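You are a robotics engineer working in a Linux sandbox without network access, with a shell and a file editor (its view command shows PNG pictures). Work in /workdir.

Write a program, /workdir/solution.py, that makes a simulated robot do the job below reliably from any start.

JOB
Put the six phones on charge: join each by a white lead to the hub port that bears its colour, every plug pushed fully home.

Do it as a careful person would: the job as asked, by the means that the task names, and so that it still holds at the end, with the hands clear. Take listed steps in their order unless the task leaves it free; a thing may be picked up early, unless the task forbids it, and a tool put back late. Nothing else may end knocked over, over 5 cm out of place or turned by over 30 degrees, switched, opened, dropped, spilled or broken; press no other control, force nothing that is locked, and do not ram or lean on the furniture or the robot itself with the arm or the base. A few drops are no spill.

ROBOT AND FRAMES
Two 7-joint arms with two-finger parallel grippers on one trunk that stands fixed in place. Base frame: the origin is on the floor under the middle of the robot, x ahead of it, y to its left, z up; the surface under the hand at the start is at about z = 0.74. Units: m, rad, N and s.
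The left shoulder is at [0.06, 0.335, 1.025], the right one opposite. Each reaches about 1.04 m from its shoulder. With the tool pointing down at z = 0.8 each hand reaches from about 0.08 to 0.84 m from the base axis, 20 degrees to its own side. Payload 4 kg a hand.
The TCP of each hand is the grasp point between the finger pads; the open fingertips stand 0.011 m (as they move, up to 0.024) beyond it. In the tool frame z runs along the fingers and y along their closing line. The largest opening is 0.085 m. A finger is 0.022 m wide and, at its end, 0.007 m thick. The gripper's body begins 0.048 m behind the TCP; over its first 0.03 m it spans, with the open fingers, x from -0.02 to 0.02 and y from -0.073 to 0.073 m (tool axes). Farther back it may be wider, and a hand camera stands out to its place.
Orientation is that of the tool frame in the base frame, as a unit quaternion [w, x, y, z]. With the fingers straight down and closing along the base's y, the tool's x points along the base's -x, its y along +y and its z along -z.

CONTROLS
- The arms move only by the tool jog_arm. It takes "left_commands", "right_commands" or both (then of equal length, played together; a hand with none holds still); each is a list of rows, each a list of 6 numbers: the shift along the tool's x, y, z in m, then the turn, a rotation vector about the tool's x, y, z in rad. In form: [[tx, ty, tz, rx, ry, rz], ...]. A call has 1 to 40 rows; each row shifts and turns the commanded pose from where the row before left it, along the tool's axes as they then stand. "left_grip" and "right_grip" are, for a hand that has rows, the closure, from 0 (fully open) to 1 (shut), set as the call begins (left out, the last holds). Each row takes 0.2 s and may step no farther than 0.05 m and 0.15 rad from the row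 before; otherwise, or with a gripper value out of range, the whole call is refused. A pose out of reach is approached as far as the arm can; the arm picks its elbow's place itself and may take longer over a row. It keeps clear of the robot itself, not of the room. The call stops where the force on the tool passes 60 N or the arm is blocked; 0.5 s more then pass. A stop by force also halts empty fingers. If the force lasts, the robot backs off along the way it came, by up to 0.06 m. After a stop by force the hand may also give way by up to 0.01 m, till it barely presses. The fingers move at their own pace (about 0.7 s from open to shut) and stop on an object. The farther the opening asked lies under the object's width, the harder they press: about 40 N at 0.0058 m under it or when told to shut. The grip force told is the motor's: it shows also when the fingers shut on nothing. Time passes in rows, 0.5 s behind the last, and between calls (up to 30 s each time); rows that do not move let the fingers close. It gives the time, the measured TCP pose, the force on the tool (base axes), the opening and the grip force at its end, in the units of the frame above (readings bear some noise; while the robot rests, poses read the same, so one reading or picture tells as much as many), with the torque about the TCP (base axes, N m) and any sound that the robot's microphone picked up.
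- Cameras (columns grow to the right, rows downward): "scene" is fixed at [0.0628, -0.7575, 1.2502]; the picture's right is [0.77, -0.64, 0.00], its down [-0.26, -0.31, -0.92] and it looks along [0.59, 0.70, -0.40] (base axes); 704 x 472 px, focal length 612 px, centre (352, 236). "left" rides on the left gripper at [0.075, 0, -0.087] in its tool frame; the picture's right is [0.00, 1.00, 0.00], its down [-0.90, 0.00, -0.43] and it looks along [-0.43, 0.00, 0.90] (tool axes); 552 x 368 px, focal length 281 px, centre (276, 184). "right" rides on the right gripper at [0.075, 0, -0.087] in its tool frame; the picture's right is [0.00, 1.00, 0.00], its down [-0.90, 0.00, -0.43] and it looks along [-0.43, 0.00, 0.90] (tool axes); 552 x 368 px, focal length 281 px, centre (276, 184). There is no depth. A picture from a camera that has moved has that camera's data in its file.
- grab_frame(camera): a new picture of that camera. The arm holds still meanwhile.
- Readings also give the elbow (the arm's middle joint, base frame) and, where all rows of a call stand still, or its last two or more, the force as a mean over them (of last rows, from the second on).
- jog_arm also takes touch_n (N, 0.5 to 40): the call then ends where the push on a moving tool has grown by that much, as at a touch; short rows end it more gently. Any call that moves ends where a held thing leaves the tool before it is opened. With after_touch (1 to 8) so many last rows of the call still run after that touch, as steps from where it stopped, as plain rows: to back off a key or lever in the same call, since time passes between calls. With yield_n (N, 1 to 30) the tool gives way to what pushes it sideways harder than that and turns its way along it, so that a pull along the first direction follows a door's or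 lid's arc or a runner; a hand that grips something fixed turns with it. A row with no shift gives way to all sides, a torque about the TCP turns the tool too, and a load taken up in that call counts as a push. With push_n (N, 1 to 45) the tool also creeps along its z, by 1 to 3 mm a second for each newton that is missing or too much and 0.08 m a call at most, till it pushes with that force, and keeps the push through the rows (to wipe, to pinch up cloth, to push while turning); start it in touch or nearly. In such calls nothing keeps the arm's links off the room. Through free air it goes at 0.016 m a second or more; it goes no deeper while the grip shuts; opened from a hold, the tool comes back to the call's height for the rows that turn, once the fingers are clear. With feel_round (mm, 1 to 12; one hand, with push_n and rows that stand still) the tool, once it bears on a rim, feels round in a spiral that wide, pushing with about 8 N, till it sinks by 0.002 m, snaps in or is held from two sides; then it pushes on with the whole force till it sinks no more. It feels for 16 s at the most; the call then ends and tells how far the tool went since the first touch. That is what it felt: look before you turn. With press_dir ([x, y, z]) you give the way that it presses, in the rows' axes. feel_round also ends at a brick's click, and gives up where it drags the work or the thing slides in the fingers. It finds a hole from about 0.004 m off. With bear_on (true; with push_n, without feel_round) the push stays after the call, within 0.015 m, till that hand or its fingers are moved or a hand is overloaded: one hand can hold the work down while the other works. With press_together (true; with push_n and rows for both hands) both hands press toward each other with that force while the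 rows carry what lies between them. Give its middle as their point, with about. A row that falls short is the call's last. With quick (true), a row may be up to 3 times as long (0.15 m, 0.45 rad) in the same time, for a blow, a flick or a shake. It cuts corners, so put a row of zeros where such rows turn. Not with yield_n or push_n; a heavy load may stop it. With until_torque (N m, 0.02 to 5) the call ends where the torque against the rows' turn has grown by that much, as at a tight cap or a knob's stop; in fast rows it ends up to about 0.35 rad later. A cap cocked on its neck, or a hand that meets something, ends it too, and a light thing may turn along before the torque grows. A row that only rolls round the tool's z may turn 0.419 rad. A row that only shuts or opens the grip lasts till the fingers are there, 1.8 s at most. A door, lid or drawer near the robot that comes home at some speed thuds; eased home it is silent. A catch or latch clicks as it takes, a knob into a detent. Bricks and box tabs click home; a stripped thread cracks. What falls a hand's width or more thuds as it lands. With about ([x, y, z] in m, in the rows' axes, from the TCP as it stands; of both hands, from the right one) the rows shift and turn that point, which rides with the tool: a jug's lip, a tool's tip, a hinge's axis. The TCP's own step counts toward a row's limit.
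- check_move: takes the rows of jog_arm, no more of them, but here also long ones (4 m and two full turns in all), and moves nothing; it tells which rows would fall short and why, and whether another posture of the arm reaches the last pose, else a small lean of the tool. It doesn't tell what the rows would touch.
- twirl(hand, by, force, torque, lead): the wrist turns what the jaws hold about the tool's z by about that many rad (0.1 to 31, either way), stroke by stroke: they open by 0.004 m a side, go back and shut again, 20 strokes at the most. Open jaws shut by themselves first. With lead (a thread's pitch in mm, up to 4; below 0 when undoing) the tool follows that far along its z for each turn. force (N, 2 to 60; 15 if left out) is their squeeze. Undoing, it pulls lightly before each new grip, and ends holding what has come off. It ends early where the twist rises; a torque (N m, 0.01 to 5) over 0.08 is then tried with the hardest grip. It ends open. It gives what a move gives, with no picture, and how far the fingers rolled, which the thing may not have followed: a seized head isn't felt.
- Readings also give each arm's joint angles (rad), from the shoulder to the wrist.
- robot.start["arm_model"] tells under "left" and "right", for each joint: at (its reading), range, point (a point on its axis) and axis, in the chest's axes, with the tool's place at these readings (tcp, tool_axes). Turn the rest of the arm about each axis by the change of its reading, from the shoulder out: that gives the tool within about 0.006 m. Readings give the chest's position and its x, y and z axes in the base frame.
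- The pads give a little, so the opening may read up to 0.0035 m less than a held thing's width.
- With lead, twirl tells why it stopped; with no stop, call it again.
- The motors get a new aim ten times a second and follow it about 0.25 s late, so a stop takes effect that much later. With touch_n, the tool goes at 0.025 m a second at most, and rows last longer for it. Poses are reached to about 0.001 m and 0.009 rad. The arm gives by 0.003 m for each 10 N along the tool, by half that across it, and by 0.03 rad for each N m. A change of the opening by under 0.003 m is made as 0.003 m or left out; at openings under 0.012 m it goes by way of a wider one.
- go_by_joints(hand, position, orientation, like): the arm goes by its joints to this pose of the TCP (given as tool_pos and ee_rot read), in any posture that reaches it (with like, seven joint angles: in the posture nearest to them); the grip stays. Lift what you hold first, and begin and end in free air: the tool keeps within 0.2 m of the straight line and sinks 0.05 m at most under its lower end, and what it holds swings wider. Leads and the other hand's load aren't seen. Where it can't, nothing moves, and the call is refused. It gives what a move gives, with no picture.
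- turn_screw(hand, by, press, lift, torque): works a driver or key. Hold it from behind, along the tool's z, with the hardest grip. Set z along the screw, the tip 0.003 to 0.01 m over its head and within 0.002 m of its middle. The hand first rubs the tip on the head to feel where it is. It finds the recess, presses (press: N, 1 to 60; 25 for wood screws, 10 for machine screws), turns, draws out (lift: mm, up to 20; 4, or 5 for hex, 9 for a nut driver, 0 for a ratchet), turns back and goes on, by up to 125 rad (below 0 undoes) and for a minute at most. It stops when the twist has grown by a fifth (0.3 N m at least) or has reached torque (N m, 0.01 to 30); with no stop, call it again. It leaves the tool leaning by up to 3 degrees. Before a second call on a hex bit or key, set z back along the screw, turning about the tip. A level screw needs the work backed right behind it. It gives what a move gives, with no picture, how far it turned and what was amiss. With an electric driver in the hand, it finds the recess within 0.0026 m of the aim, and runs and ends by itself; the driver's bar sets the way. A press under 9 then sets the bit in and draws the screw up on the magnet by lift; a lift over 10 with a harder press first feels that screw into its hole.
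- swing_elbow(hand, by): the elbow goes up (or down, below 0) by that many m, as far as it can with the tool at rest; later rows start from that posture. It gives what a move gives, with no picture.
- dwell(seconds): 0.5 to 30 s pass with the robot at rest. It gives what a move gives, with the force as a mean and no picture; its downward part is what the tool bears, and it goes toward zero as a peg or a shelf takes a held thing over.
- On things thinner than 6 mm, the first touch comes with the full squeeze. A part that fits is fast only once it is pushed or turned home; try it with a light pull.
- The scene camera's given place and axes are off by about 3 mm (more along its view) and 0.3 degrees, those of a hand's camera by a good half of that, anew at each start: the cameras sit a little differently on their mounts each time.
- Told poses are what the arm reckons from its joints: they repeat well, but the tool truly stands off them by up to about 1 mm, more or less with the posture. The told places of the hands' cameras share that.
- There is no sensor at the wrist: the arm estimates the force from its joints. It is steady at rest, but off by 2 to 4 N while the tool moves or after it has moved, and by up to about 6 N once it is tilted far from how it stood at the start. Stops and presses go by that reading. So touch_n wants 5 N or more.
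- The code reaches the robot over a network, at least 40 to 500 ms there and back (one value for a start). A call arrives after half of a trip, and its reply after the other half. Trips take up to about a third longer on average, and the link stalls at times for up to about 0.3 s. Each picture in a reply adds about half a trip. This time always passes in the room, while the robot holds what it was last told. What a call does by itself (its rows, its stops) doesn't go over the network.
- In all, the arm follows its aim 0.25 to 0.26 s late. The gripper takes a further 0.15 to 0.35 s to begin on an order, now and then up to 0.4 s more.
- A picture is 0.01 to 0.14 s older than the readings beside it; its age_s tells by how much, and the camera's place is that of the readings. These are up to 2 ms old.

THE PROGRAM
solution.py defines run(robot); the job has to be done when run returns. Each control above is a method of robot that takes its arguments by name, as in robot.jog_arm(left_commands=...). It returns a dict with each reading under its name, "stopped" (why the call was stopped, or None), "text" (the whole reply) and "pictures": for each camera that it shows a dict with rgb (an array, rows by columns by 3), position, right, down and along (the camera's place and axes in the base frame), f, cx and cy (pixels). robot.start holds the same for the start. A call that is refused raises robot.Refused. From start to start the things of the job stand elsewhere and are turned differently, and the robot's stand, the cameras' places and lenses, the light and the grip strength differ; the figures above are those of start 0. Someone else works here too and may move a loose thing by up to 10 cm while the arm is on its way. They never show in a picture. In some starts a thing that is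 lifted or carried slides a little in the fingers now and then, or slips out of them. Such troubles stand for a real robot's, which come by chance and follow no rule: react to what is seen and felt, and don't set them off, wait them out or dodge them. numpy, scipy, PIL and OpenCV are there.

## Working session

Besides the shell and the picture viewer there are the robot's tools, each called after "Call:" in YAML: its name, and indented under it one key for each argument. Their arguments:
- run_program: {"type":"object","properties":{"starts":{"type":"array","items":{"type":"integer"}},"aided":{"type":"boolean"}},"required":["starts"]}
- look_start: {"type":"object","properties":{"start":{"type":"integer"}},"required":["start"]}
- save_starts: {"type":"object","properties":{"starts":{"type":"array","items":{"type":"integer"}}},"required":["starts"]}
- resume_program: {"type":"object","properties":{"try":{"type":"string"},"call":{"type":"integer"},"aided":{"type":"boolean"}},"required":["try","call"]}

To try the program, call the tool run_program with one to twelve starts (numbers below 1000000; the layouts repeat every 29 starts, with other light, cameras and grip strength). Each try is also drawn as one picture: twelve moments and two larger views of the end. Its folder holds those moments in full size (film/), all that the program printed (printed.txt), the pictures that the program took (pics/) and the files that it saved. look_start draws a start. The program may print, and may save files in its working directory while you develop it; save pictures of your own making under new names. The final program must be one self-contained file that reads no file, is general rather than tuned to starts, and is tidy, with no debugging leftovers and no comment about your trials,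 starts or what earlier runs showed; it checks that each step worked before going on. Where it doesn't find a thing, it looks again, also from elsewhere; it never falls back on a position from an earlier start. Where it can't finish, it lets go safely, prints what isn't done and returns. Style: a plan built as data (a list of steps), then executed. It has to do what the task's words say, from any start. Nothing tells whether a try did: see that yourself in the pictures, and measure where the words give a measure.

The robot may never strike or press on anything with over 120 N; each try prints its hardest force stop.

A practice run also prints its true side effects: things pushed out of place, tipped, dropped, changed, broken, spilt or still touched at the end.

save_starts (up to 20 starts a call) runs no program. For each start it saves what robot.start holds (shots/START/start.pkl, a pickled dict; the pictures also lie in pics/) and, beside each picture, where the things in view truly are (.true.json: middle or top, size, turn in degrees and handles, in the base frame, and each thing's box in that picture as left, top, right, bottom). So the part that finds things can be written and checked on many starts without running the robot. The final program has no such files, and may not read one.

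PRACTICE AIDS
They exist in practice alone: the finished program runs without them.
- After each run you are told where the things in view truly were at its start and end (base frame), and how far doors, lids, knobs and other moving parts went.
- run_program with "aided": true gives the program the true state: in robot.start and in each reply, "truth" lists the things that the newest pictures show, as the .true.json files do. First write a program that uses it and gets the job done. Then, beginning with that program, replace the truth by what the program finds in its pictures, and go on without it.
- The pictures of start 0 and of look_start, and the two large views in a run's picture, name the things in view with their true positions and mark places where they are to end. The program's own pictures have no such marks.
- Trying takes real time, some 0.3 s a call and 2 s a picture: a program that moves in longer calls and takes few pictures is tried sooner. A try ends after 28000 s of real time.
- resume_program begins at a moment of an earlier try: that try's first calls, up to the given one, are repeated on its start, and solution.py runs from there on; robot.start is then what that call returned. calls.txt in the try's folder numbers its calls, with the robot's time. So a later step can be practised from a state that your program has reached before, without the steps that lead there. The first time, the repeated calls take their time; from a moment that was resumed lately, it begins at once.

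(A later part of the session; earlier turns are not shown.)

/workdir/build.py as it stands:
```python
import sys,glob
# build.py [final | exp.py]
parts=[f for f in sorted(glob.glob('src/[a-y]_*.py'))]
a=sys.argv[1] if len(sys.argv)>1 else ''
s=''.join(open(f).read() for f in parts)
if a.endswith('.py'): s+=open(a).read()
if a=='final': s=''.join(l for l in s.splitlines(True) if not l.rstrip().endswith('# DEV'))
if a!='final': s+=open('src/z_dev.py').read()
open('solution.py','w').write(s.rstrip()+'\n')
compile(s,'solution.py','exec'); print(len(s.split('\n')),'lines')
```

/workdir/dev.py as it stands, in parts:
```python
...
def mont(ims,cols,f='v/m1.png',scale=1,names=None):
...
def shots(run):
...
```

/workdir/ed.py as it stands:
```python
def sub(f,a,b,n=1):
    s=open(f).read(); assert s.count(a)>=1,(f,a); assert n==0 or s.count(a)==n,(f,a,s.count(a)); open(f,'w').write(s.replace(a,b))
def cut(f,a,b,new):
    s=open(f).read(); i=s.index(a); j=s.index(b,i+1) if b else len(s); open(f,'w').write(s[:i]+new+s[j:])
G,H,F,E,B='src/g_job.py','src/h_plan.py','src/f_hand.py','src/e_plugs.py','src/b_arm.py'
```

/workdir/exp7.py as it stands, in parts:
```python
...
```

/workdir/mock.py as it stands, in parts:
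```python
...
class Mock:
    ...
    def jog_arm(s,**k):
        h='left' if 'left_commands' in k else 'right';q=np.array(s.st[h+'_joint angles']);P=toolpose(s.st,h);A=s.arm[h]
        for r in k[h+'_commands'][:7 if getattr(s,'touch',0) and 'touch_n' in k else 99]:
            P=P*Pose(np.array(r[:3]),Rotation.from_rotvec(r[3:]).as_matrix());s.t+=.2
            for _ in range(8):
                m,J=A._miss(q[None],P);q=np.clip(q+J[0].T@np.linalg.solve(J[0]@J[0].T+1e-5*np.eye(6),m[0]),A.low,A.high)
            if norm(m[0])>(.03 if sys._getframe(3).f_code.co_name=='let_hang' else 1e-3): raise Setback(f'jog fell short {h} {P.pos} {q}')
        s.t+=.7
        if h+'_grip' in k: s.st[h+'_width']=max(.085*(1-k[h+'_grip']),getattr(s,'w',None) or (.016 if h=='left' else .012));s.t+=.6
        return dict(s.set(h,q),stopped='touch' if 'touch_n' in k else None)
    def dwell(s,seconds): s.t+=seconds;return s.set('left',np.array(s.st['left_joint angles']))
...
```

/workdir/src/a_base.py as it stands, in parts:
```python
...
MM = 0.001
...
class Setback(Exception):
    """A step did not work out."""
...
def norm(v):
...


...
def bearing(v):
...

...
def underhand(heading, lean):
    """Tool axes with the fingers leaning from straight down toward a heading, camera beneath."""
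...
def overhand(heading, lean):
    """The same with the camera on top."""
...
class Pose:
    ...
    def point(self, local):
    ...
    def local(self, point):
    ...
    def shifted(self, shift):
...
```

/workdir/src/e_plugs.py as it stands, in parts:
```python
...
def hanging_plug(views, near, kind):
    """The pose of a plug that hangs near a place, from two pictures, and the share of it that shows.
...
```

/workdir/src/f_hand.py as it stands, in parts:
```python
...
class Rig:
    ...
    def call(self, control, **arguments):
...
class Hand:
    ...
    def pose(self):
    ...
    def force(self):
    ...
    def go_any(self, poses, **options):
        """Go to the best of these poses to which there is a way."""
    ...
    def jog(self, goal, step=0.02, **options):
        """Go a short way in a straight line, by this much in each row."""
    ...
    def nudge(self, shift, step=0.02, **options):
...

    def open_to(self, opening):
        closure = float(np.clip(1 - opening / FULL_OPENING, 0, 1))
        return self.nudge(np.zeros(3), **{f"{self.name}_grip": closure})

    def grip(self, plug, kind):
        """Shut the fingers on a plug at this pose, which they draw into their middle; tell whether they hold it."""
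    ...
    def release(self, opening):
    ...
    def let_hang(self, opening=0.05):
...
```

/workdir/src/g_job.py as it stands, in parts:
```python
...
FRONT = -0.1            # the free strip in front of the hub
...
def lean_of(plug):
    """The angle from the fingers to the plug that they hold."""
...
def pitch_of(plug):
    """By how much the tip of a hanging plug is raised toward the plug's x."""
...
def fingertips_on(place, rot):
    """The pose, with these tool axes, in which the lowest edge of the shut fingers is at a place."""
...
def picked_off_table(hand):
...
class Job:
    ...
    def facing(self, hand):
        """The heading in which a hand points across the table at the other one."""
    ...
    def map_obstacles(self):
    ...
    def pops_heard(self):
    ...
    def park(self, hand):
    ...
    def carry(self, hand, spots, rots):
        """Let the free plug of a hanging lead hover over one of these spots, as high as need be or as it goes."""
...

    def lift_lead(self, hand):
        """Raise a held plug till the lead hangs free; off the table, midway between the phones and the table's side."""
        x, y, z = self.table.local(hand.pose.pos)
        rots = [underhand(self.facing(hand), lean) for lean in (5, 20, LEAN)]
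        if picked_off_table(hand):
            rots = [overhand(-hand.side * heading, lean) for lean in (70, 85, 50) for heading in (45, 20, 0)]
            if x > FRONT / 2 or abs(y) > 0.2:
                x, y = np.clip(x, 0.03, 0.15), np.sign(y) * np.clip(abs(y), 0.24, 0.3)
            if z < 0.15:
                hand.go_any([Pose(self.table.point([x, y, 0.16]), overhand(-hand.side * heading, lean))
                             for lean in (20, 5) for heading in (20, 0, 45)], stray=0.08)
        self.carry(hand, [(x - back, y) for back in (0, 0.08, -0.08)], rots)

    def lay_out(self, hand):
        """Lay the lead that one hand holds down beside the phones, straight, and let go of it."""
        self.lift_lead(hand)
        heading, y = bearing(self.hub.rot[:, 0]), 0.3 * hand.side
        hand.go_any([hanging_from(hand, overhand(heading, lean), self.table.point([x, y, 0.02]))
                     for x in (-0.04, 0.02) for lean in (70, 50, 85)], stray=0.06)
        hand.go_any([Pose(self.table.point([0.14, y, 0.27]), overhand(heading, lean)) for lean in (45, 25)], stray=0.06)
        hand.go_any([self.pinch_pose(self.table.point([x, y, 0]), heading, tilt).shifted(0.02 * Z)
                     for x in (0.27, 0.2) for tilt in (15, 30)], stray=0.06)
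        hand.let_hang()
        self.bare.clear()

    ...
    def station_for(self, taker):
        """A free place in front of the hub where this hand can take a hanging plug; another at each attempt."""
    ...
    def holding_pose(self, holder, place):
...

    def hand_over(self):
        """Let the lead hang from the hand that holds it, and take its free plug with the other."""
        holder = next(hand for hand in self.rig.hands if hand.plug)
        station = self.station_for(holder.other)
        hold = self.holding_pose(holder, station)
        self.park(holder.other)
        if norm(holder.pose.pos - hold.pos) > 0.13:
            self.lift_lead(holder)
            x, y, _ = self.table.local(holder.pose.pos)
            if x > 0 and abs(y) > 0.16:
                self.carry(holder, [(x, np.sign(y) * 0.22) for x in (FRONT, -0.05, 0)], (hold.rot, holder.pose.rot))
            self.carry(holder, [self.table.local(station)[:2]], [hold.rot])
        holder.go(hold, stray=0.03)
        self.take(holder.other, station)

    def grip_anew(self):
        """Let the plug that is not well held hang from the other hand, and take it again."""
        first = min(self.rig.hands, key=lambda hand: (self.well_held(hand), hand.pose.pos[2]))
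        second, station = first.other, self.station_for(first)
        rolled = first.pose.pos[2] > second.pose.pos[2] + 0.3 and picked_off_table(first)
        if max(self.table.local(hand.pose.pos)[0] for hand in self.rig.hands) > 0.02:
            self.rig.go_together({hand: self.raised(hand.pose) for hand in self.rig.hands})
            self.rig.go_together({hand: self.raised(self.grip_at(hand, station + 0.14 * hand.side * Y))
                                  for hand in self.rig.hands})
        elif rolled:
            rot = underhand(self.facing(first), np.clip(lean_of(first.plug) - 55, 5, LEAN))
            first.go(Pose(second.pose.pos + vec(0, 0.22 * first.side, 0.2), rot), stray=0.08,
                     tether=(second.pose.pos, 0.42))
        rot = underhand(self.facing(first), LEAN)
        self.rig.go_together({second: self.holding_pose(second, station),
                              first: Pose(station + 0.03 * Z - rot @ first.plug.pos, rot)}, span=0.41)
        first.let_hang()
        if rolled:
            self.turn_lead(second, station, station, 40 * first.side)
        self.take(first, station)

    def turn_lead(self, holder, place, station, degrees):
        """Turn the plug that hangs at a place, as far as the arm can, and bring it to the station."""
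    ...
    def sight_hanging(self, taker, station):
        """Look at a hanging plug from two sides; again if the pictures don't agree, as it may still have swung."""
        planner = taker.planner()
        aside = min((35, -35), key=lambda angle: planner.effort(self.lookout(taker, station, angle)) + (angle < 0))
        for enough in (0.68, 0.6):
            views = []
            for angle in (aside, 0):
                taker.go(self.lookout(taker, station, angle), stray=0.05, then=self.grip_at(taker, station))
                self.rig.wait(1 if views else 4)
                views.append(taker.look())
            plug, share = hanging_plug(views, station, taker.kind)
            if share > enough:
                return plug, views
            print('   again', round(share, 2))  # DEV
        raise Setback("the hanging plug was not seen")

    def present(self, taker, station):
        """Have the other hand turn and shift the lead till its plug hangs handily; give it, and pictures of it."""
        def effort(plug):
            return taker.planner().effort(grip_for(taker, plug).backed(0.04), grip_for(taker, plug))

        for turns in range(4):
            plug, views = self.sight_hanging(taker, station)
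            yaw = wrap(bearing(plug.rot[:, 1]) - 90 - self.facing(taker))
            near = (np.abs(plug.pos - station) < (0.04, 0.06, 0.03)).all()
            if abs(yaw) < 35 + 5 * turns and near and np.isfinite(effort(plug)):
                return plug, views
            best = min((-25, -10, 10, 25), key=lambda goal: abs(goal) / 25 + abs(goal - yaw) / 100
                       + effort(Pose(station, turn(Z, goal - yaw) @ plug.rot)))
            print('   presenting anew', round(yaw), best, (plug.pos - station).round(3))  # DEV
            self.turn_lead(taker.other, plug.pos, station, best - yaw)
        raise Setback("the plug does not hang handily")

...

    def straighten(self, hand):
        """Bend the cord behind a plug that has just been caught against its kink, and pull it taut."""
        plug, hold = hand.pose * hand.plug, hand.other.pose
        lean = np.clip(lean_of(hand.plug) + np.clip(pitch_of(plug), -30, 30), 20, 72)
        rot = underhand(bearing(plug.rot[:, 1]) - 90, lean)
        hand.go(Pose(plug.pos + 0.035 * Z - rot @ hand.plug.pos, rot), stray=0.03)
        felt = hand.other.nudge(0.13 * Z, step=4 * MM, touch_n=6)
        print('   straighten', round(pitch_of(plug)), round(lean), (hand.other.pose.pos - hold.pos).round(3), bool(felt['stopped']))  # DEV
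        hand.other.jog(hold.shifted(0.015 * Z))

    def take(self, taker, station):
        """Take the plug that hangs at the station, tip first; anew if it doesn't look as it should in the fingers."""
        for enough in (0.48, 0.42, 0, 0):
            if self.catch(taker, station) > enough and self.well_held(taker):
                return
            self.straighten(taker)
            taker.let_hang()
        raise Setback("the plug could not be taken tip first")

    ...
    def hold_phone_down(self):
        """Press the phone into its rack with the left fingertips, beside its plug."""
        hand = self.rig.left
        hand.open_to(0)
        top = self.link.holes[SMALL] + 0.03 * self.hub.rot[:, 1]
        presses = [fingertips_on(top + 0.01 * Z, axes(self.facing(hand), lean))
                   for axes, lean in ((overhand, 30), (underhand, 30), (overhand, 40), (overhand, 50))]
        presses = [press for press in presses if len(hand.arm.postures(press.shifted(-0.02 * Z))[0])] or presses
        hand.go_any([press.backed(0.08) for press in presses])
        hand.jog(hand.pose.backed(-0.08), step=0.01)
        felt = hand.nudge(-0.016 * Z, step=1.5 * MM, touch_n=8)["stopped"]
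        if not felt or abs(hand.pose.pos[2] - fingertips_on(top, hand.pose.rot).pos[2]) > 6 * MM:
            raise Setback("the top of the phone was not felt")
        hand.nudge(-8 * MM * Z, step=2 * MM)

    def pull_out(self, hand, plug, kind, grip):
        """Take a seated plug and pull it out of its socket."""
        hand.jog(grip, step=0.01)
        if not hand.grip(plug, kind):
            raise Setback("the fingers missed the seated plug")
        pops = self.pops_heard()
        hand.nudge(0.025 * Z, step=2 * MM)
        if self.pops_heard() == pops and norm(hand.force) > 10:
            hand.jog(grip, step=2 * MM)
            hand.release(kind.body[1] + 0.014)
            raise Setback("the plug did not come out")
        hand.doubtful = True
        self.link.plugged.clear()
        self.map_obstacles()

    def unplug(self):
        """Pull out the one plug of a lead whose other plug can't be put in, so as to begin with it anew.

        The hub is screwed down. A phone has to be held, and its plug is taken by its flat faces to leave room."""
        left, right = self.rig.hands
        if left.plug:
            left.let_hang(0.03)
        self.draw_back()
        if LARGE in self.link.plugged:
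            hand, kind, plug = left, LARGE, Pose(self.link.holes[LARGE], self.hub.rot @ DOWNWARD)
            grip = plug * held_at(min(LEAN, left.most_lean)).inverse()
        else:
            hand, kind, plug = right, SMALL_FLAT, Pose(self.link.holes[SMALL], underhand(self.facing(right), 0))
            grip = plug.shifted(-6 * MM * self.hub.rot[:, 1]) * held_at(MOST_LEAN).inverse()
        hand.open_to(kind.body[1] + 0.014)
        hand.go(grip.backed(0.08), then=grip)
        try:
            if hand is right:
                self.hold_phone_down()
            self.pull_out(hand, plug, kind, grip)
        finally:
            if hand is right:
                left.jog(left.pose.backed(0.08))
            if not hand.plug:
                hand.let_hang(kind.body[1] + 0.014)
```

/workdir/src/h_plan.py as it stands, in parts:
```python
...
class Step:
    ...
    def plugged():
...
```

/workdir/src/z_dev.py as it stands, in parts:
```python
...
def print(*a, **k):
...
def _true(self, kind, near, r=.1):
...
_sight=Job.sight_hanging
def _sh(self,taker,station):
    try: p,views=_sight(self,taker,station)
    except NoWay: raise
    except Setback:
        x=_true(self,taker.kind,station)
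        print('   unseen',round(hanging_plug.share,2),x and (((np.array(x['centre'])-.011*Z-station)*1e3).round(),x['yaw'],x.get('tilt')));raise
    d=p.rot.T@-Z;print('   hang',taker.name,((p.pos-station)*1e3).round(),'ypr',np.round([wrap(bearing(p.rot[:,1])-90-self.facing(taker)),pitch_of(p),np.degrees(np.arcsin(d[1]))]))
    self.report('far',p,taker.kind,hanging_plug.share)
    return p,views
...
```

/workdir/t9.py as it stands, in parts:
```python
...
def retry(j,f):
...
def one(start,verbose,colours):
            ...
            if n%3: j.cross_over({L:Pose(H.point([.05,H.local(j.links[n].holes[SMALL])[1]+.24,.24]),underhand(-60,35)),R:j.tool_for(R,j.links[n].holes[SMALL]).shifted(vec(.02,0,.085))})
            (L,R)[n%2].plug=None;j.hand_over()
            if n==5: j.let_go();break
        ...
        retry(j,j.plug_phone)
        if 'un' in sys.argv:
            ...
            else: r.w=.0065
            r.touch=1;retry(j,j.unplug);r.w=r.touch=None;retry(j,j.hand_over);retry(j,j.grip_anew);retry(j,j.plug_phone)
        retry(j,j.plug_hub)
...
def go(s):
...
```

View /workdir/runs/027_start15/film.png

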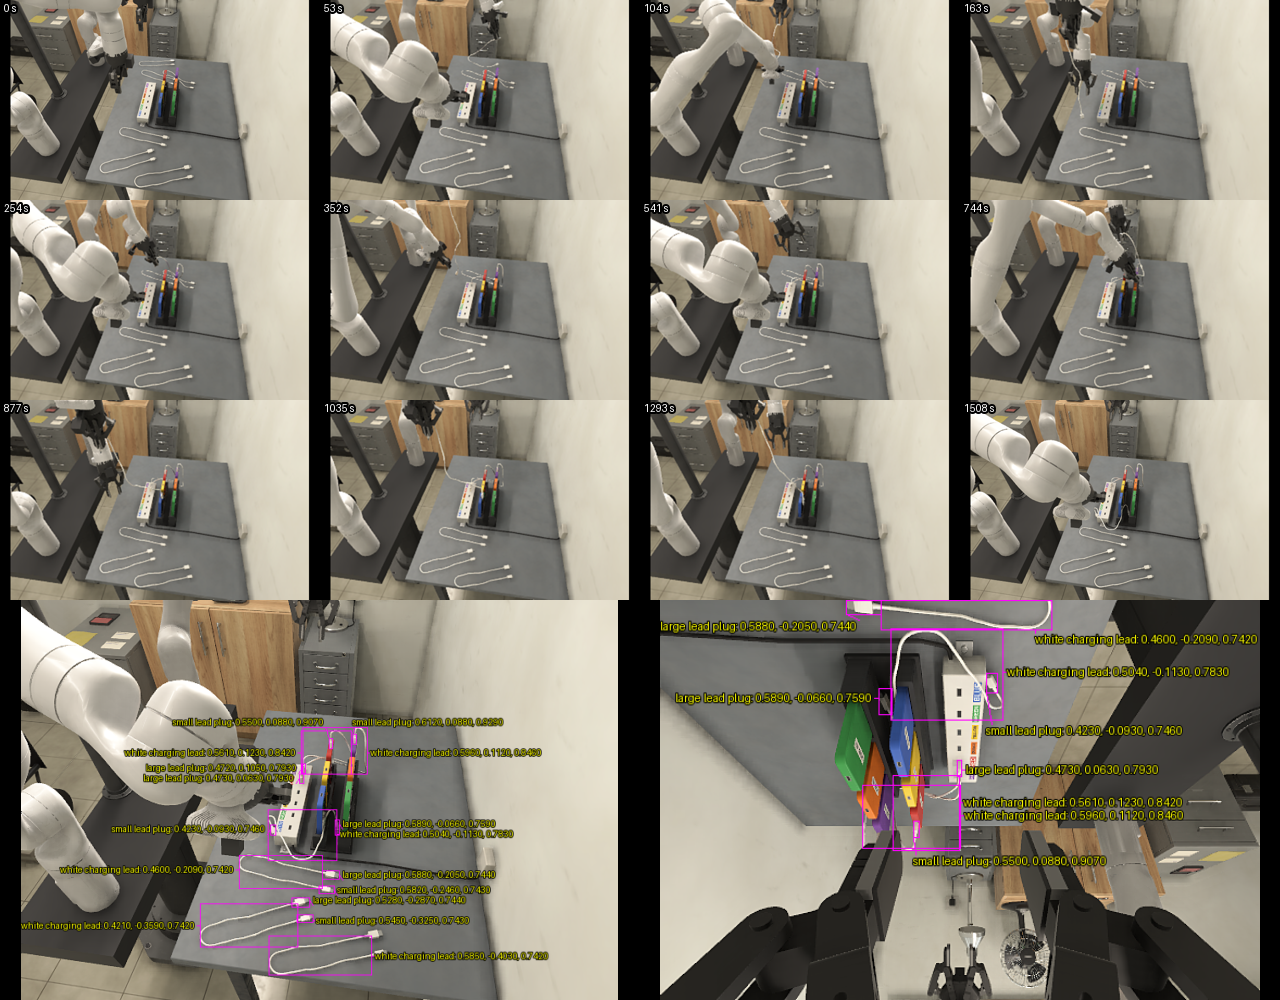

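```bash
cd /workdir && export OMP_NUM_THREADS=1 OPENBLAS_NUM_THREADS=1 && python3 - <<'EOF'
from ed import *
cut(G,'    def lift_lead','    def lay_out','''    def lifting_axes(self, hand):
        """Tool axes with which a hand can hold its plug high over the table."""
        if picked_off_table(hand):
            return [overhand(-hand.side * heading, lean) for lean in (70, 85, 50) for heading in (45, 20, 0)]
        return [underhand(self.facing(hand) + aside * hand.side, lean)
                for lean in (LEAN, 55, 75) for aside in (0, 30, 60)]

    def lift_lead(self, hand):
        """Raise a held plug till the lead hangs free; off the table, midway between the phones and the table's side."""
        x, y, z = self.table.local(hand.pose.pos)
        if picked_off_table(hand):
            if x > FRONT / 2 or abs(y) > 0.2:
                x, y = np.clip(x, 0.03, 0.15), np.sign(y) * np.clip(abs(y), 0.24, 0.3)
            if z < 0.15:
                hand.go_any([Pose(self.table.point([x, y, 0.16]), overhand(-hand.side * heading, lean))
                             for lean in (20, 5) for heading in (20, 0, 45)], stray=0.08)
        self.carry(hand, [(x - back, y) for back in (0, 0.08, -0.08)], self.lifting_axes(hand))

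''')
cut(G,'    def hand_over','    def grip_anew','''    def hand_over(self):
        """Let the lead hang from the hand that holds it, and take its free plug with the other.

        Where that fails again and again, the plug may be caught among the phones and is lifted out from above."""
        holder = next(hand for hand in self.rig.hands if hand.plug)
        station = self.station_for(holder.other)
        hold = self.holding_pose(holder, station)
        self.park(holder.other)
        if self.attempt % 3 == 2:
            self.carry(holder, [(x, y * holder.side) for x in (0.11, 0.07) for y in (0, 0.06)], self.lifting_axes(holder))
        elif norm(holder.pose.pos - hold.pos) > 0.13:
            self.lift_lead(holder)
        x, y, _ = self.table.local(holder.pose.pos)
        if x > 0:
            y = np.sign(y) * 0.22 if abs(y) > 0.16 else y
            self.carry(holder, [(x, y) for x in (FRONT, -0.05, 0)], (hold.rot, holder.pose.rot))
        if norm(holder.pose.pos - hold.pos) > 0.13:
            self.carry(holder, [self.table.local(station)[:2]], [hold.rot])
        holder.go(hold, stray=0.03)
        self.take(holder.other, station)

''')
cut(G,'''        felt = hand.nudge(-0.016 * Z, step=1.5 * MM, touch_n=8)''','    def unplug','''        hand.nudge(-0.016 * Z, step=1.5 * MM, touch_n=8)
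        hand.bear_down(35)
        if hand.force[2] < 20 or abs(hand.pose.pos[2] - fingertips_on(top, hand.pose.rot).pos[2]) > 6 * MM:
            raise Setback("the fingers don't bear on the top of the phone")

    def pull_out(self, hand, plug, kind, grip):
        """Take a seated plug and pull it out of its socket."""
        hand.jog(grip, step=0.01)
        if not hand.grip(plug, kind):
            raise Setback("the fingers missed the seated plug")
        pops = self.pops_heard()
        for _ in range(8):
            hand.nudge(8 * MM * Z, step=2 * MM)
            if self.pops_heard() > pops:
                hand.doubtful = True
                self.link.plugged.clear()
                self.map_obstacles()
                return hand.nudge(0.02 * Z)
            if hand.force[2] < -48 or hand.pose.pos[2] > grip.pos[2] + 0.015:
                break
        hand.jog(grip, step=2 * MM)
        hand.release(kind.body[1] + 0.014)
        raise Setback("the plug did not come out")

''')
sub(F,'''    def open_to(self''','''    def bear_down(self, force):
        """Press straight down with this force till the hand is moved again."""
        self.rig.call("jog_arm", **{f"{self.name}_commands": np.zeros((12, 6)).tolist()},
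                      push_n=force, press_dir=(-Z @ self.pose.rot).tolist(), bear_on=True)

    def open_to(self''')
s=open('mock.py').read()
s=s.replace("        s.t+=.7\n","        s.t+=.7;s.st[h+'_ft_force']=[0,0,k.get('push_n',0)]\n").replace("stopped='touch' if 'touch_n' in k else None)","stopped='touch' if 'touch_n' in k else None,heard='pop' if sys._getframe(4).f_code.co_name=='pull_out' else None)")
open('mock.py','w').write(s)
s=open('t9.py').read()
s=s.replace("r.w=r.touch=None;retry(j,j.hand_over);","r.w=r.touch=None;retry(j,j.hand_over);(L if R.doubtful else R).plug=None;j.attempt=2;j.hand_over();j.attempt=0;")
open('t9.py','w').write(s)
EOF
python3 build.py; python3 t9.py 0 un v | awk '/unplug/{c++} c>=1' | grep -E "^(lift_lead|hand_over|unplug|hold_phone)" | head -40 | cut -c1-100; time python3 t9.py un hub
```

```text
2084 lines
unplug     r [ 0.66 -0.03  1.01] [ 0.15  0.81 -0.    1.01 -0.76  1.28 -1.51] dq 0.46 J 1
hold_phone_down l [0.66 0.11 1.02] [-0.    0.79 -0.27  0.91 -0.33  1.38  1.44] dq 2.78 J 7
lift_lead  r [0.69 0.05 1.16] [ 0.24  0.63 -0.    1.05 -0.96  1.03 -1.72] dq 0.23 J 2
lift_lead  r [0.67 0.04 1.36] [ 0.24  0.4  -0.    1.09 -1.15  0.87 -1.91] dq 0.23 J 2
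hand_over  r [0.56 0.03 1.41] [-0.05  0.13 -0.36  1.39 -1.22  0.79 -1.89] dq 0.36 J 3
hand_over  r [0.43 0.07 1.36] [-0.35 -0.15 -0.72  1.7  -1.28  0.71 -1.87] dq 0.36 J 3
hand_over  r [0.4  0.07 1.35] [-0.12 -0.03 -0.54  1.48 -0.98  1.02 -1.93] dq 0.31 J 6
hand_over  r [0.39 0.04 1.31] [ 0.1   0.09 -0.36  1.26 -0.68  1.33 -2.  ] dq 0.31 J 6
hand_over  r [ 0.41 -0.02  1.26] [ 0.32  0.21 -0.18  1.04 -0.38  1.64 -2.07] dq 0.31 J 6
hand_over  r [ 0.42 -0.09  1.24] [ 0.54  0.33  0.    0.82 -0.08  1.95 -2.14] dq 0.31 J 6
hand_over  r [ 0.42 -0.09  1.24] [ 0.54  0.33  0.    0.82 -0.08  1.95 -2.14] dq 0.0 J 1
hand_over  r [ 0.53 -0.03  1.27] [ 0.35  0.38  0.    0.78 -0.39  1.63 -2.23] dq 0.32 J 6
hand_over  r [ 0.64 -0.03  1.35] [ 0.17  0.43 -0.    0.74 -0.71  1.31 -2.32] dq 0.32 J 6
hand_over  r [ 0.43 -0.01  1.35] [ 0.4  -0.09  0.01  1.38 -0.61  1.09 -2.41] dq 0.64 J 4
hand_over  r [ 0.43 -0.05  1.28] [ 0.42  0.09  0.01  1.14 -0.35  1.51 -2.23] dq 0.42 J 6
hand_over  r [ 0.42 -0.13  1.24] [ 0.45  0.27  0.    0.9  -0.08  1.93 -2.05] dq 0.42 J 6
hand_over  r [ 0.42 -0.13  1.24] [ 0.45  0.27  0.    0.9  -0.08  1.93 -2.05] dq 0.0 J 1
lift_lead  l [0.67 0.21 0.9 ] [ 0.34  0.66  0.32  1.5  -0.43  0.7   0.52] dq 0.23 J 4
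lift_lead  l [0.72 0.2  1.05] [ 0.16  0.53  0.22  1.33 -0.63  0.86  0.7 ] dq 0.2 J 5
lift_lead  l [0.73 0.21 1.22] [-0.02  0.41  0.11  1.16 -0.83  1.01  0.88] dq 0.2 J 5
lift_lead  l [0.68 0.21 1.41] [-0.21  0.29  0.    0.99 -1.03  1.17  1.06] dq 0.2 J 5
hand_over  l [0.43 0.17 1.41] [-0.22 -0.32  0.02  1.59 -1.03  1.2   1.06] dq 0.61 J 2
hand_over  l [0.42 0.03 1.41] [ 0.02  0.14  0.01  1.19 -1.23  1.64  1.34] dq 0.46 J 2
hand_over  l [0.42 0.03 1.28] [ 0.02  0.12  0.01  1.62 -1.23  1.5   1.73] dq 0.43 J 4
unplug     r [ 0.6  -0.03  0.98] [ 0.17  0.68  0.    1.34 -0.82  1.13 -1.37] dq 0.48 J 1
hold_phone_down l [0.6  0.11 1.  ] [-0.06  0.65 -0.32  1.26 -0.35  1.18  1.5 ] dq 2.84 J 7
lift_lead  r [0.64 0.05 1.15] [ 0.3   0.57 -0.01  1.07 -0.72  1.11 -1.92] dq 0.52 J 7
lift_lead  r [0.61 0.04 1.35] [ 0.34  0.39 -0.    0.8  -0.6   1.2  -2.44] dq 0.52 J 7
hand_over  r [0.43 0.06 1.35] [ 0.62 -0.    0.01  1.3  -0.43  0.98 -2.63] dq 0.5 J 4
hand_over  r [0.43 0.01 1.28] [ 0.58  0.16  0.01  1.06 -0.26  1.46 -2.38] dq 0.48 J 6
hand_over  r [ 0.42 -0.09  1.24] [ 0.54  0.33  0.    0.82 -0.08  1.95 -2.14] dq 0.48 J 6
hand_over  r [ 0.42 -0.09  1.24] [ 0.54  0.33  0.    0.82 -0.08  1.95 -2.14] dq 0.0 J 1
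hand_over  r [ 0.53 -0.03  1.27] [ 0.35  0.38  0.    0.78 -0.39  1.63 -2.23] dq 0.32 J 6
hand_over  r [ 0.64 -0.03  1.35] [ 0.17  0.43 -0.    0.74 -0.71  1.31 -2.32] dq 0.32 J 6
hand_over  r [ 0.43 -0.01  1.35] [ 0.4  -0.09  0.01  1.38 -0.61  1.09 -2.41] dq 0.64 J 4
hand_over  r [ 0.43 -0.05  1.28] [ 0.42  0.09  0.01  1.14 -0.35  1.51 -2.23] dq 0.42 J 6
hand_over  r [ 0.42 -0.13  1.24] [ 0.45  0.27  0.    0.9  -0.08  1.93 -2.05] dq 0.42 J 6
hand_over  r [ 0.42 -0.13  1.24] [ 0.45  0.27  0.    0.9  -0.08  1.93 -2.05] dq 0.0 J 1
lift_lead  l [0.59 0.19 0.86] [ 0.13  0.65 -0.2   1.59  0.17  0.75 -0.38] dq 0.21 J 6
lift_lead  l [0.59 0.19 0.9 ] [-0.04  0.53 -0.4   1.77  0.34  0.54 -0.19] dq 0.21 J 6
0 (0.522, -0.05) (np.float64(2568.049703782617), 759) 40
1 (0.422, -0.05) (np.float64(2926.7939215439887), 823) 45
2 (0.472, 0) (np.float64(2732.6297132165264), 792) 48
3 (0.422, 0.05) (np.float64(3061.615309814862), 876) 53
  drag [0.22 0.1  0.  ] [array([0.04, 0.  , 0.  ])]
5 (0.372, 0) jog fell short left [0.6498 0.1    0.824 ] [ 0.3158  1.5426  0.0219  0.0349 -0.1501  2.042  -0.3725] ['pick_up:1457', 'drag_free:1528', 'jog:1142', 'call:988']
4 (0.372, -0.05) (np.float64(3003.8838180443013), 863) 50
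7 (0.522, -0.15) (np.float64(2544.237238112897), 757) 47
12 (0.372, -0.15) (np.float64(2889.0732107229946), 839) 53
18 (0.422, -0.1) (np.float64(2915.2981333187836), 824) 48
27 (0.522, -0.1) (np.float64(2602.733452168045), 763) 43
28 (0.372, -0.1) (np.float64(3037.9786368140894), 868) 53
21 (0.422, 0) (np.float64(2976.665879380989), 843) 51
13 (0.522, 0) (np.float64(2619.8420380169055), 771) 45
real	5m12.030s
user	9m53.153s
sys	0m0.116s
```

```bash
cd /workdir && python3 build.py exp7.py
```

```text
2108 lines
```

Call:
resume_program:
  try: "026_start15"
  call: 414
  aided: true

```text
start 15: the program ran to its end; ended at 1785 s after 311 calls; force stops 0; side effects: none; picture: runs/028_start15/film.png
truly, at the start (base frame, m): white charging lead middle [0.443, 0.37, 0.742]; large lead plug middle [0.563, 0.414, 0.744], turned -79.0 degrees; small lead plug middle [0.571, 0.373, 0.743], turned -79.0 degrees; white charging lead middle [0.602, 0.241, 0.742]; large lead plug middle [0.71, 0.203, 0.744], turned -97.0 degrees; small lead plug middle [0.705, 0.161, 0.743], turned -97.0 degrees; white charging lead middle [0.474, 0.24, 0.742]; large lead plug middle [0.601, 0.22, 0.744], turned -109.0 degrees; small lead plug middle [0.587, 0.18, 0.743], turned -109.0 degrees; white charging lead middle [0.46, -0.209, 0.742]; large lead plug middle [0.588, -0.205, 0.744], turned -97.0 degrees; small lead plug middle [0.582, -0.246, 0.743], turned -97.0 degrees; white charging lead middle [0.421, -0.359, 0.742]; large lead plug middle [0.528, -0.287, 0.744], turned -65.0 degrees; small lead plug middle [0.545, -0.325, 0.743], turned -65.0 degrees; white charging lead middle [0.585, -0.403, 0.742]
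truly, at the end (base frame, m): white charging lead middle [0.603, 0.102, 0.858]; large lead plug middle [0.472, 0.105, 0.793], turned -90.0 degrees; small lead plug middle [0.612, 0.088, 0.929], turned -88.0 degrees; white charging lead middle [0.563, 0.123, 0.847]; large lead plug middle [0.473, 0.063, 0.793], turned -90.0 degrees; small lead plug middle [0.55, 0.088, 0.907], turned -89.0 degrees; white charging lead middle [0.428, 0.148, 0.748]; large lead plug middle [0.368, 0.093, 0.751], turned -160.0 degrees; small lead plug middle [0.352, 0.121, 0.751], turned -130.0 degrees; white charging lead middle [0.46, -0.209, 0.742]; large lead plug middle [0.588, -0.205, 0.744], turned -97.0 degrees; small lead plug middle [0.582, -0.246, 0.743], turned -97.0 degrees; white charging lead middle [0.421, -0.359, 0.742]; large lead plug middle [0.528, -0.287, 0.744], turned -65.0 degrees; small lead plug middle [0.545, -0.325, 0.743], turned -65.0 degrees; white charging lead middle [0.585, -0.403, 0.742]
port 3: plug it into the hub: dropped on purpose
port 3: hold both plugs tip first: the hanging plug was not seen
port 3: take its other plug: the hanging plug was not seen
port 3: take its other plug: the hanging plug was not seen
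port 3: take its other plug: the hanging plug was not seen
port 3: take its other plug: the hanging plug was not seen
port 3: take its other plug: the hanging plug was not seen
port 3: take its other plug: the hanging plug was not seen
port 3: take its other plug: the hanging plug was not seen
port 3: take its other plug: the hanging plug was not seen
port 3: take its other plug: the hanging plug was not seen
Not done: port 3: take its other plug. Phones that are not on charge: orange, yellow, green, blue.
```

```bash
cd /workdir && export OMP_NUM_THREADS=1 OPENBLAS_NUM_THREADS=1 && grep -v "take its other plug" runs/028_start15/dbg.txt | head -40 | cut -c1-150; cat > t56.py <<'EOF'
from dev import *
S=shots('runs/'+sys.argv[1]);idx=[int(x) for x in sys.argv[2:]]
mont([rgb for i,h,rgb,st,tr in S if i in idx],3,scale=.8,names=[i for i,*_ in S if i in idx])
EOF
```

```text
[0] > port 3: turn to it 751.1
[0] > port 3: plug it into the hub 751.1
[1]    heard thud jog_arm 752.3
[2] port 3: plug it into the hub: dropped on purpose
[2] > port 3: take back a lead that is left half done 754.8
[12]    before pull [-7.   7.5 35.9] [-0.1 -2.  -0.8]
[17]    heard pop jog_arm 796.5
[18]    after pull [-7.1  7.  36.1] [ 1.3 -1.9 -2.7] 0.0072
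[39]    hang left [ 23. -38.  24.] ypr [89. 14. 27.]
[39]     far 0.79 err [ 1.1 -0.9  0.7] yaw 0 tilt 30/30
[39]    presenting anew 89 10 [ 0.023 -0.038  0.024]
[47]    hang left [-7. -2. -0.] ypr [12. 14. 25.]
[47]     far 0.85 err [ 0.7 -0.4  0.5] yaw 2 tilt 29/31
[49]     near 0.84 err [1.  0.4 0.3] yaw 2 tilt 31/31
[51]     near 0.76 err [ 0.7 -0.1  0.3] yaw 2 tilt 31/31
[53]     held 0.64 err [ 1.   0.3 -0.2] yaw 3 tilt 31/31 moved [0.3 0.6 0.2] grip [ 0.4 -0.6 -4.4] lean 42
[53] > port 3: hold both plugs tip first 898.9
[76]    again 0.52
[82]    again 0.49
[82]    unseen 0.49 (array([-20.,  -1.,  47.]), -104.0, 33)
[82] port 3: hold both plugs tip first: the hanging plug was not seen
[92]    again 0.6
[98]    again 0.54
[98]    unseen 0.54 (array([-20.,   2.,  47.]), -104.0, 34)
[113]    again 0.54
[119]    again 0.54
[119]    unseen 0.54 (array([-18.,   8.,  45.]), -108.0, 33)
[129]    again 0.55
[135]    hang right [ 80.  65. -27.] ypr [84. 42. -6.]
[135]     far 0.61 
[135]    presenting anew 84 10 [ 0.08   0.065 -0.027]
[142]    again 0.48
[148]    again 0.56
[148]    unseen 0.56 None
[162]    again 0.46
[168]    again 0.5
[168]    unseen 0.5 (array([-19.,   5.,  46.]), -107.0, 33)
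[183]    again 0.59
[189]    hang right [ 64.  -2. -11.] ypr [ -0. -40.   3.]
[189]     far 0.61 
```

View /workdir/runs/028_start15/film.png

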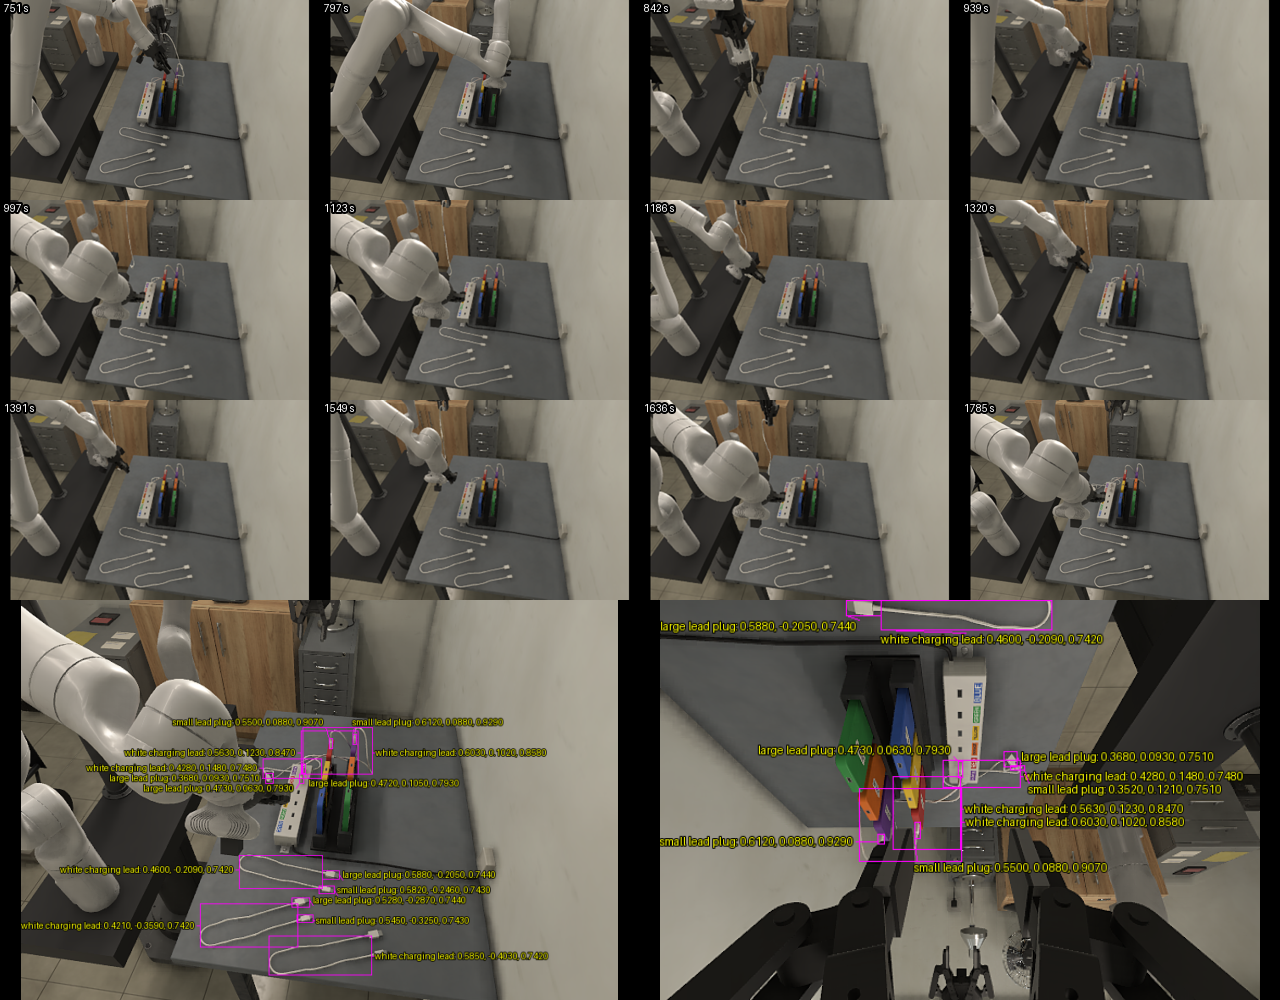

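```bash
cd /workdir && export OMP_NUM_THREADS=1 OPENBLAS_NUM_THREADS=1 && python3 t56.py 028_start15 73 76 110 113 132 135; python3 - <<'EOF'
import re,glob,numpy as np
H=[]
for f in glob.glob('/workdir/runs/026*/dbg.txt'):
    for l in open(f):
        m=re.search(r'hang \w+ \[(.*)\] ypr',l)
        if m: H.append(np.array(m[1].split(),float))
print(np.percentile(H,[0,2,50,90,98,100],axis=0).round())
EOF
```

```text
[[-70. -30. -60.]
 [-20. -12. -12.]
 [  2.  -2.   3.]
 [ 14.   8.  12.]
 [ 29.  28.  18.]
 [ 56.  52.  32.]]
```

View /workdir/v/m1.png

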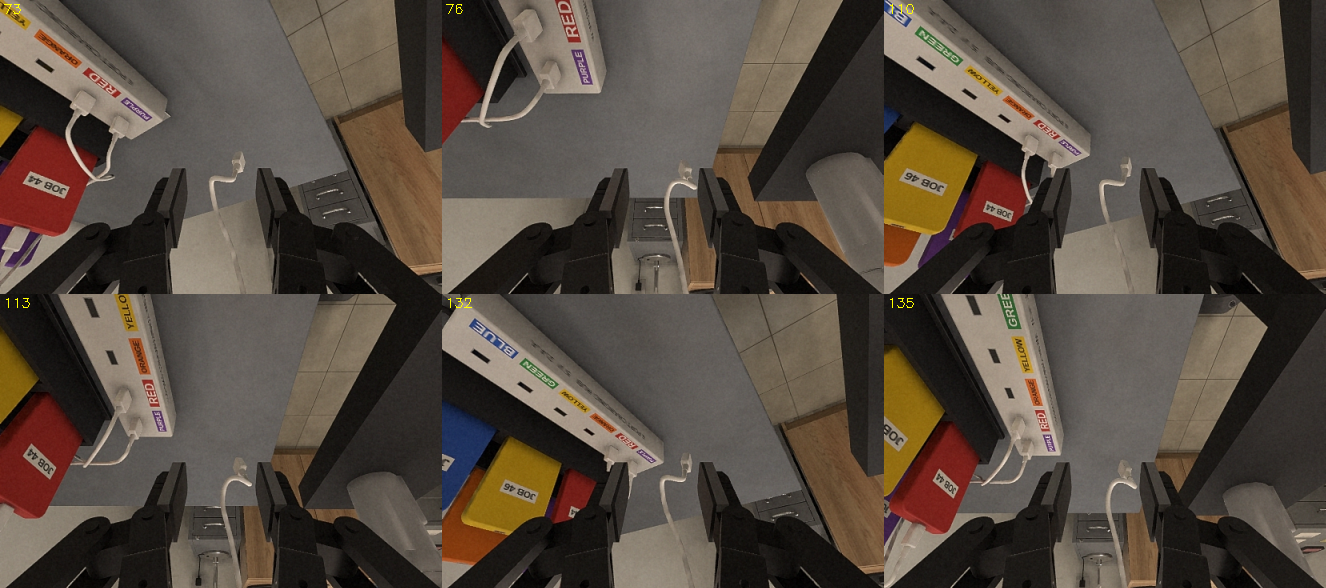

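```bash
cd /workdir && export OMP_NUM_THREADS=1 OPENBLAS_NUM_THREADS=1 && python3 - <<'EOF'
from ed import *
sub(G,'''        raise Setback("the hanging plug was not seen")

''','''        return None, views

''')
sub(G,'''        for turns in range(4):
            plug, views = self.sight_hanging(taker, station)
''','''        for turns in range(4):
            plug, views = self.sight_hanging(taker, station)
            if plug is None:
                self.turn_lead(taker.other, station, station - 0.01 * Z, 70 * taker.side * (-1) ** self.attempt)
                continue
''')
sub(G,'''raise Setback("the plug does not hang handily")''','''raise Setback("the plug was not seen to hang handily")''')
sub(G,'''        first.let_hang()
        if rolled:
''','''        if not picked_off_table(first):
            self.pull_taut(second)
        first.let_hang()
        if rolled:
''')
cut(G,'    def straighten','    def take(','''    def pull_taut(self, upper):
        """Raise the upper end of a lead that both hands hold till it is straight, and ease it off again."""
        hold = upper.pose
        upper.nudge(0.13 * Z, step=4 * MM, touch_n=6)
        print('   taut', (upper.pose.pos - hold.pos).round(3), upper.force)  # DEV
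        upper.jog(hold.shifted(0.015 * Z))

    def straighten(self, hand):
        """Bend the cord behind a plug that has just been caught against its kink, and pull it taut."""
        plug = hand.pose * hand.plug
        lean = np.clip(lean_of(hand.plug) + np.clip(pitch_of(plug), -30, 30), 20, 72)
        rot = underhand(bearing(plug.rot[:, 1]) - 90, lean)
        hand.go(Pose(plug.pos + 0.035 * Z - rot @ hand.plug.pos, rot), stray=0.03)
        self.pull_taut(hand.other)

''')
cut('src/z_dev.py','    try: p,views=_sight','    d=p.rot.T','''    p,views=_sight(self,taker,station)
    if p is None:
        x=_true(self,taker.kind,station)
        print('   unseen',round(hanging_plug.share,2),x and (((np.array(x['centre'])-.011*Z-station)*1e3).round(),x['yaw'],x.get('tilt')));return p,views
''')
EOF
grep -h "straighten" runs/02[0-6]*/dbg.txt | head -20; python3 t43.py 028_start15 60 68 | cut -c1-140
```

```text
[886]    straighten 0 42 [0.    0.    0.049] False
60 go_by_joints {'hand': 'right', 'position': [0.363, -0.043, 1.101], 'like': [-0.397, 0.434, -1.597, 1.625, 0.506, 1.274, 2.544]}
     l [0.3712 0.2014 1.2434] [ 0.38  0.08  0.08  1.15 -0.1   1.89 -1.9 ] 0.0163 [-2.  0. -0.]
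     r [ 0.3621 -0.0436  1.101 ] [-0.41  0.44 -1.61  1.63  0.51  1.27  2.54] 0.0067 [ 0. -1. -0.]
61 go_by_joints {'hand': 'right', 'position': [0.384, -0.007, 1.041], 'like': [-0.273, 0.642, -1.607, 1.748, 0.786, 1.132, 2.511]}
     l [0.3712 0.2016 1.2434] [ 0.38  0.07  0.08  1.15 -0.1   1.89 -1.9 ] 0.0163 [-1.  0.  1.]
     r [ 0.3836 -0.0061  1.0408] [-0.27  0.64 -1.61  1.75  0.79  1.13  2.5 ] 0.0067 [ 2. -2.  1.]
62 go_by_joints {'hand': 'right', 'position': [0.367, 0.053, 0.982], 'like': [-0.139, 0.847, -1.606, 1.864, 1.061, 0.993, 2.484]}
     l [0.3713 0.2016 1.2433] [ 0.38  0.07  0.08  1.15 -0.1   1.89 -1.9 ] 0.0163 [ 0.  0. -0.]
     r [0.3664 0.0532 0.9812] [-0.14  0.83 -1.59  1.86  1.04  0.98  2.5 ] 0.0067 [ 2. -2. -0.]
63 go_by_joints {'hand': 'right', 'position': [0.417, 0.139, 0.918], 'like': [0.161, 0.763, -1.061, 1.868, 1.354, 0.496, 2.274]}
     l [0.3712 0.2015 1.2433] [ 0.38  0.08  0.08  1.15 -0.1   1.89 -1.9 ] 0.0163 [ 1.  1. -1.]
     r [0.4175 0.1394 0.9175] [ 0.17  0.75 -1.04  1.87  1.35  0.49  2.27] 0.0067 [ 1. -3.  0.]
64 go_by_joints {'hand': 'right', 'position': [0.413, 0.178, 0.882], 'like': [0.463, 0.692, -0.533, 1.872, 1.664, 0.017, 2.052]}
     l [0.3712 0.2015 1.2432] [ 0.38  0.08  0.08  1.15 -0.1   1.89 -1.9 ] 0.016 [ 2.  1. -0.]
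     r [0.4125 0.1783 0.8816] [ 0.46  0.69 -0.53  1.87  1.64  0.02  2.08] 0.0067 [ 2. -2.  0.]
65 go_by_joints {'hand': 'right', 'position': [0.372, 0.149, 0.862], 'like': [0.764, 0.62, -0.004, 1.876, 1.974, -0.463, 1.831]}
     l [0.3713 0.2015 1.2432] [ 0.38  0.08  0.08  1.15 -0.1   1.89 -1.9 ] 0.016 [ 0.  1. -1.]
     r [0.3718 0.149  0.8622] [ 0.75  0.62 -0.02  1.87  1.99 -0.46  1.82] 0.0067 [ 2. -2. -0.]
66 jog_arm {'right_commands': 1, 'right_grip': 0.4117647058823529}
     l [0.3712 0.2015 1.2433] [ 0.38  0.08  0.08  1.15 -0.1   1.89 -1.9 ] 0.016 [ 0.  1. -1.]
     r [0.3721 0.1487 0.8619] [ 0.75  0.62 -0.02  1.87  1.99 -0.46  1.82] 0.0504 [ 2. -2.  0.]
67 jog_arm {'right_commands': 5}
     l [0.3713 0.2015 1.2432] [ 0.38  0.08  0.08  1.15 -0.1   1.89 -1.9 ] 0.016 [ 1.  1. -1.]
     r [0.3711 0.1137 0.9411] [ 0.78  0.44  0.1   1.88  2.2  -0.63  1.6 ] 0.0504 [ 1.  0. -1.]
68 jog_arm {'right_commands': 1, 'right_grip': 0.5294117647058824}
     l [0.3712 0.2015 1.2433] [ 0.38  0.07  0.08  1.15 -0.1   1.89 -1.9 ] 0.016 [ 1.  1. -1.]
     r [0.3711 0.1145 0.9412] [ 0.78  0.44  0.1   1.87  2.2  -0.63  1.6 ] 0.0403 [ 1.  0. -0.]
```

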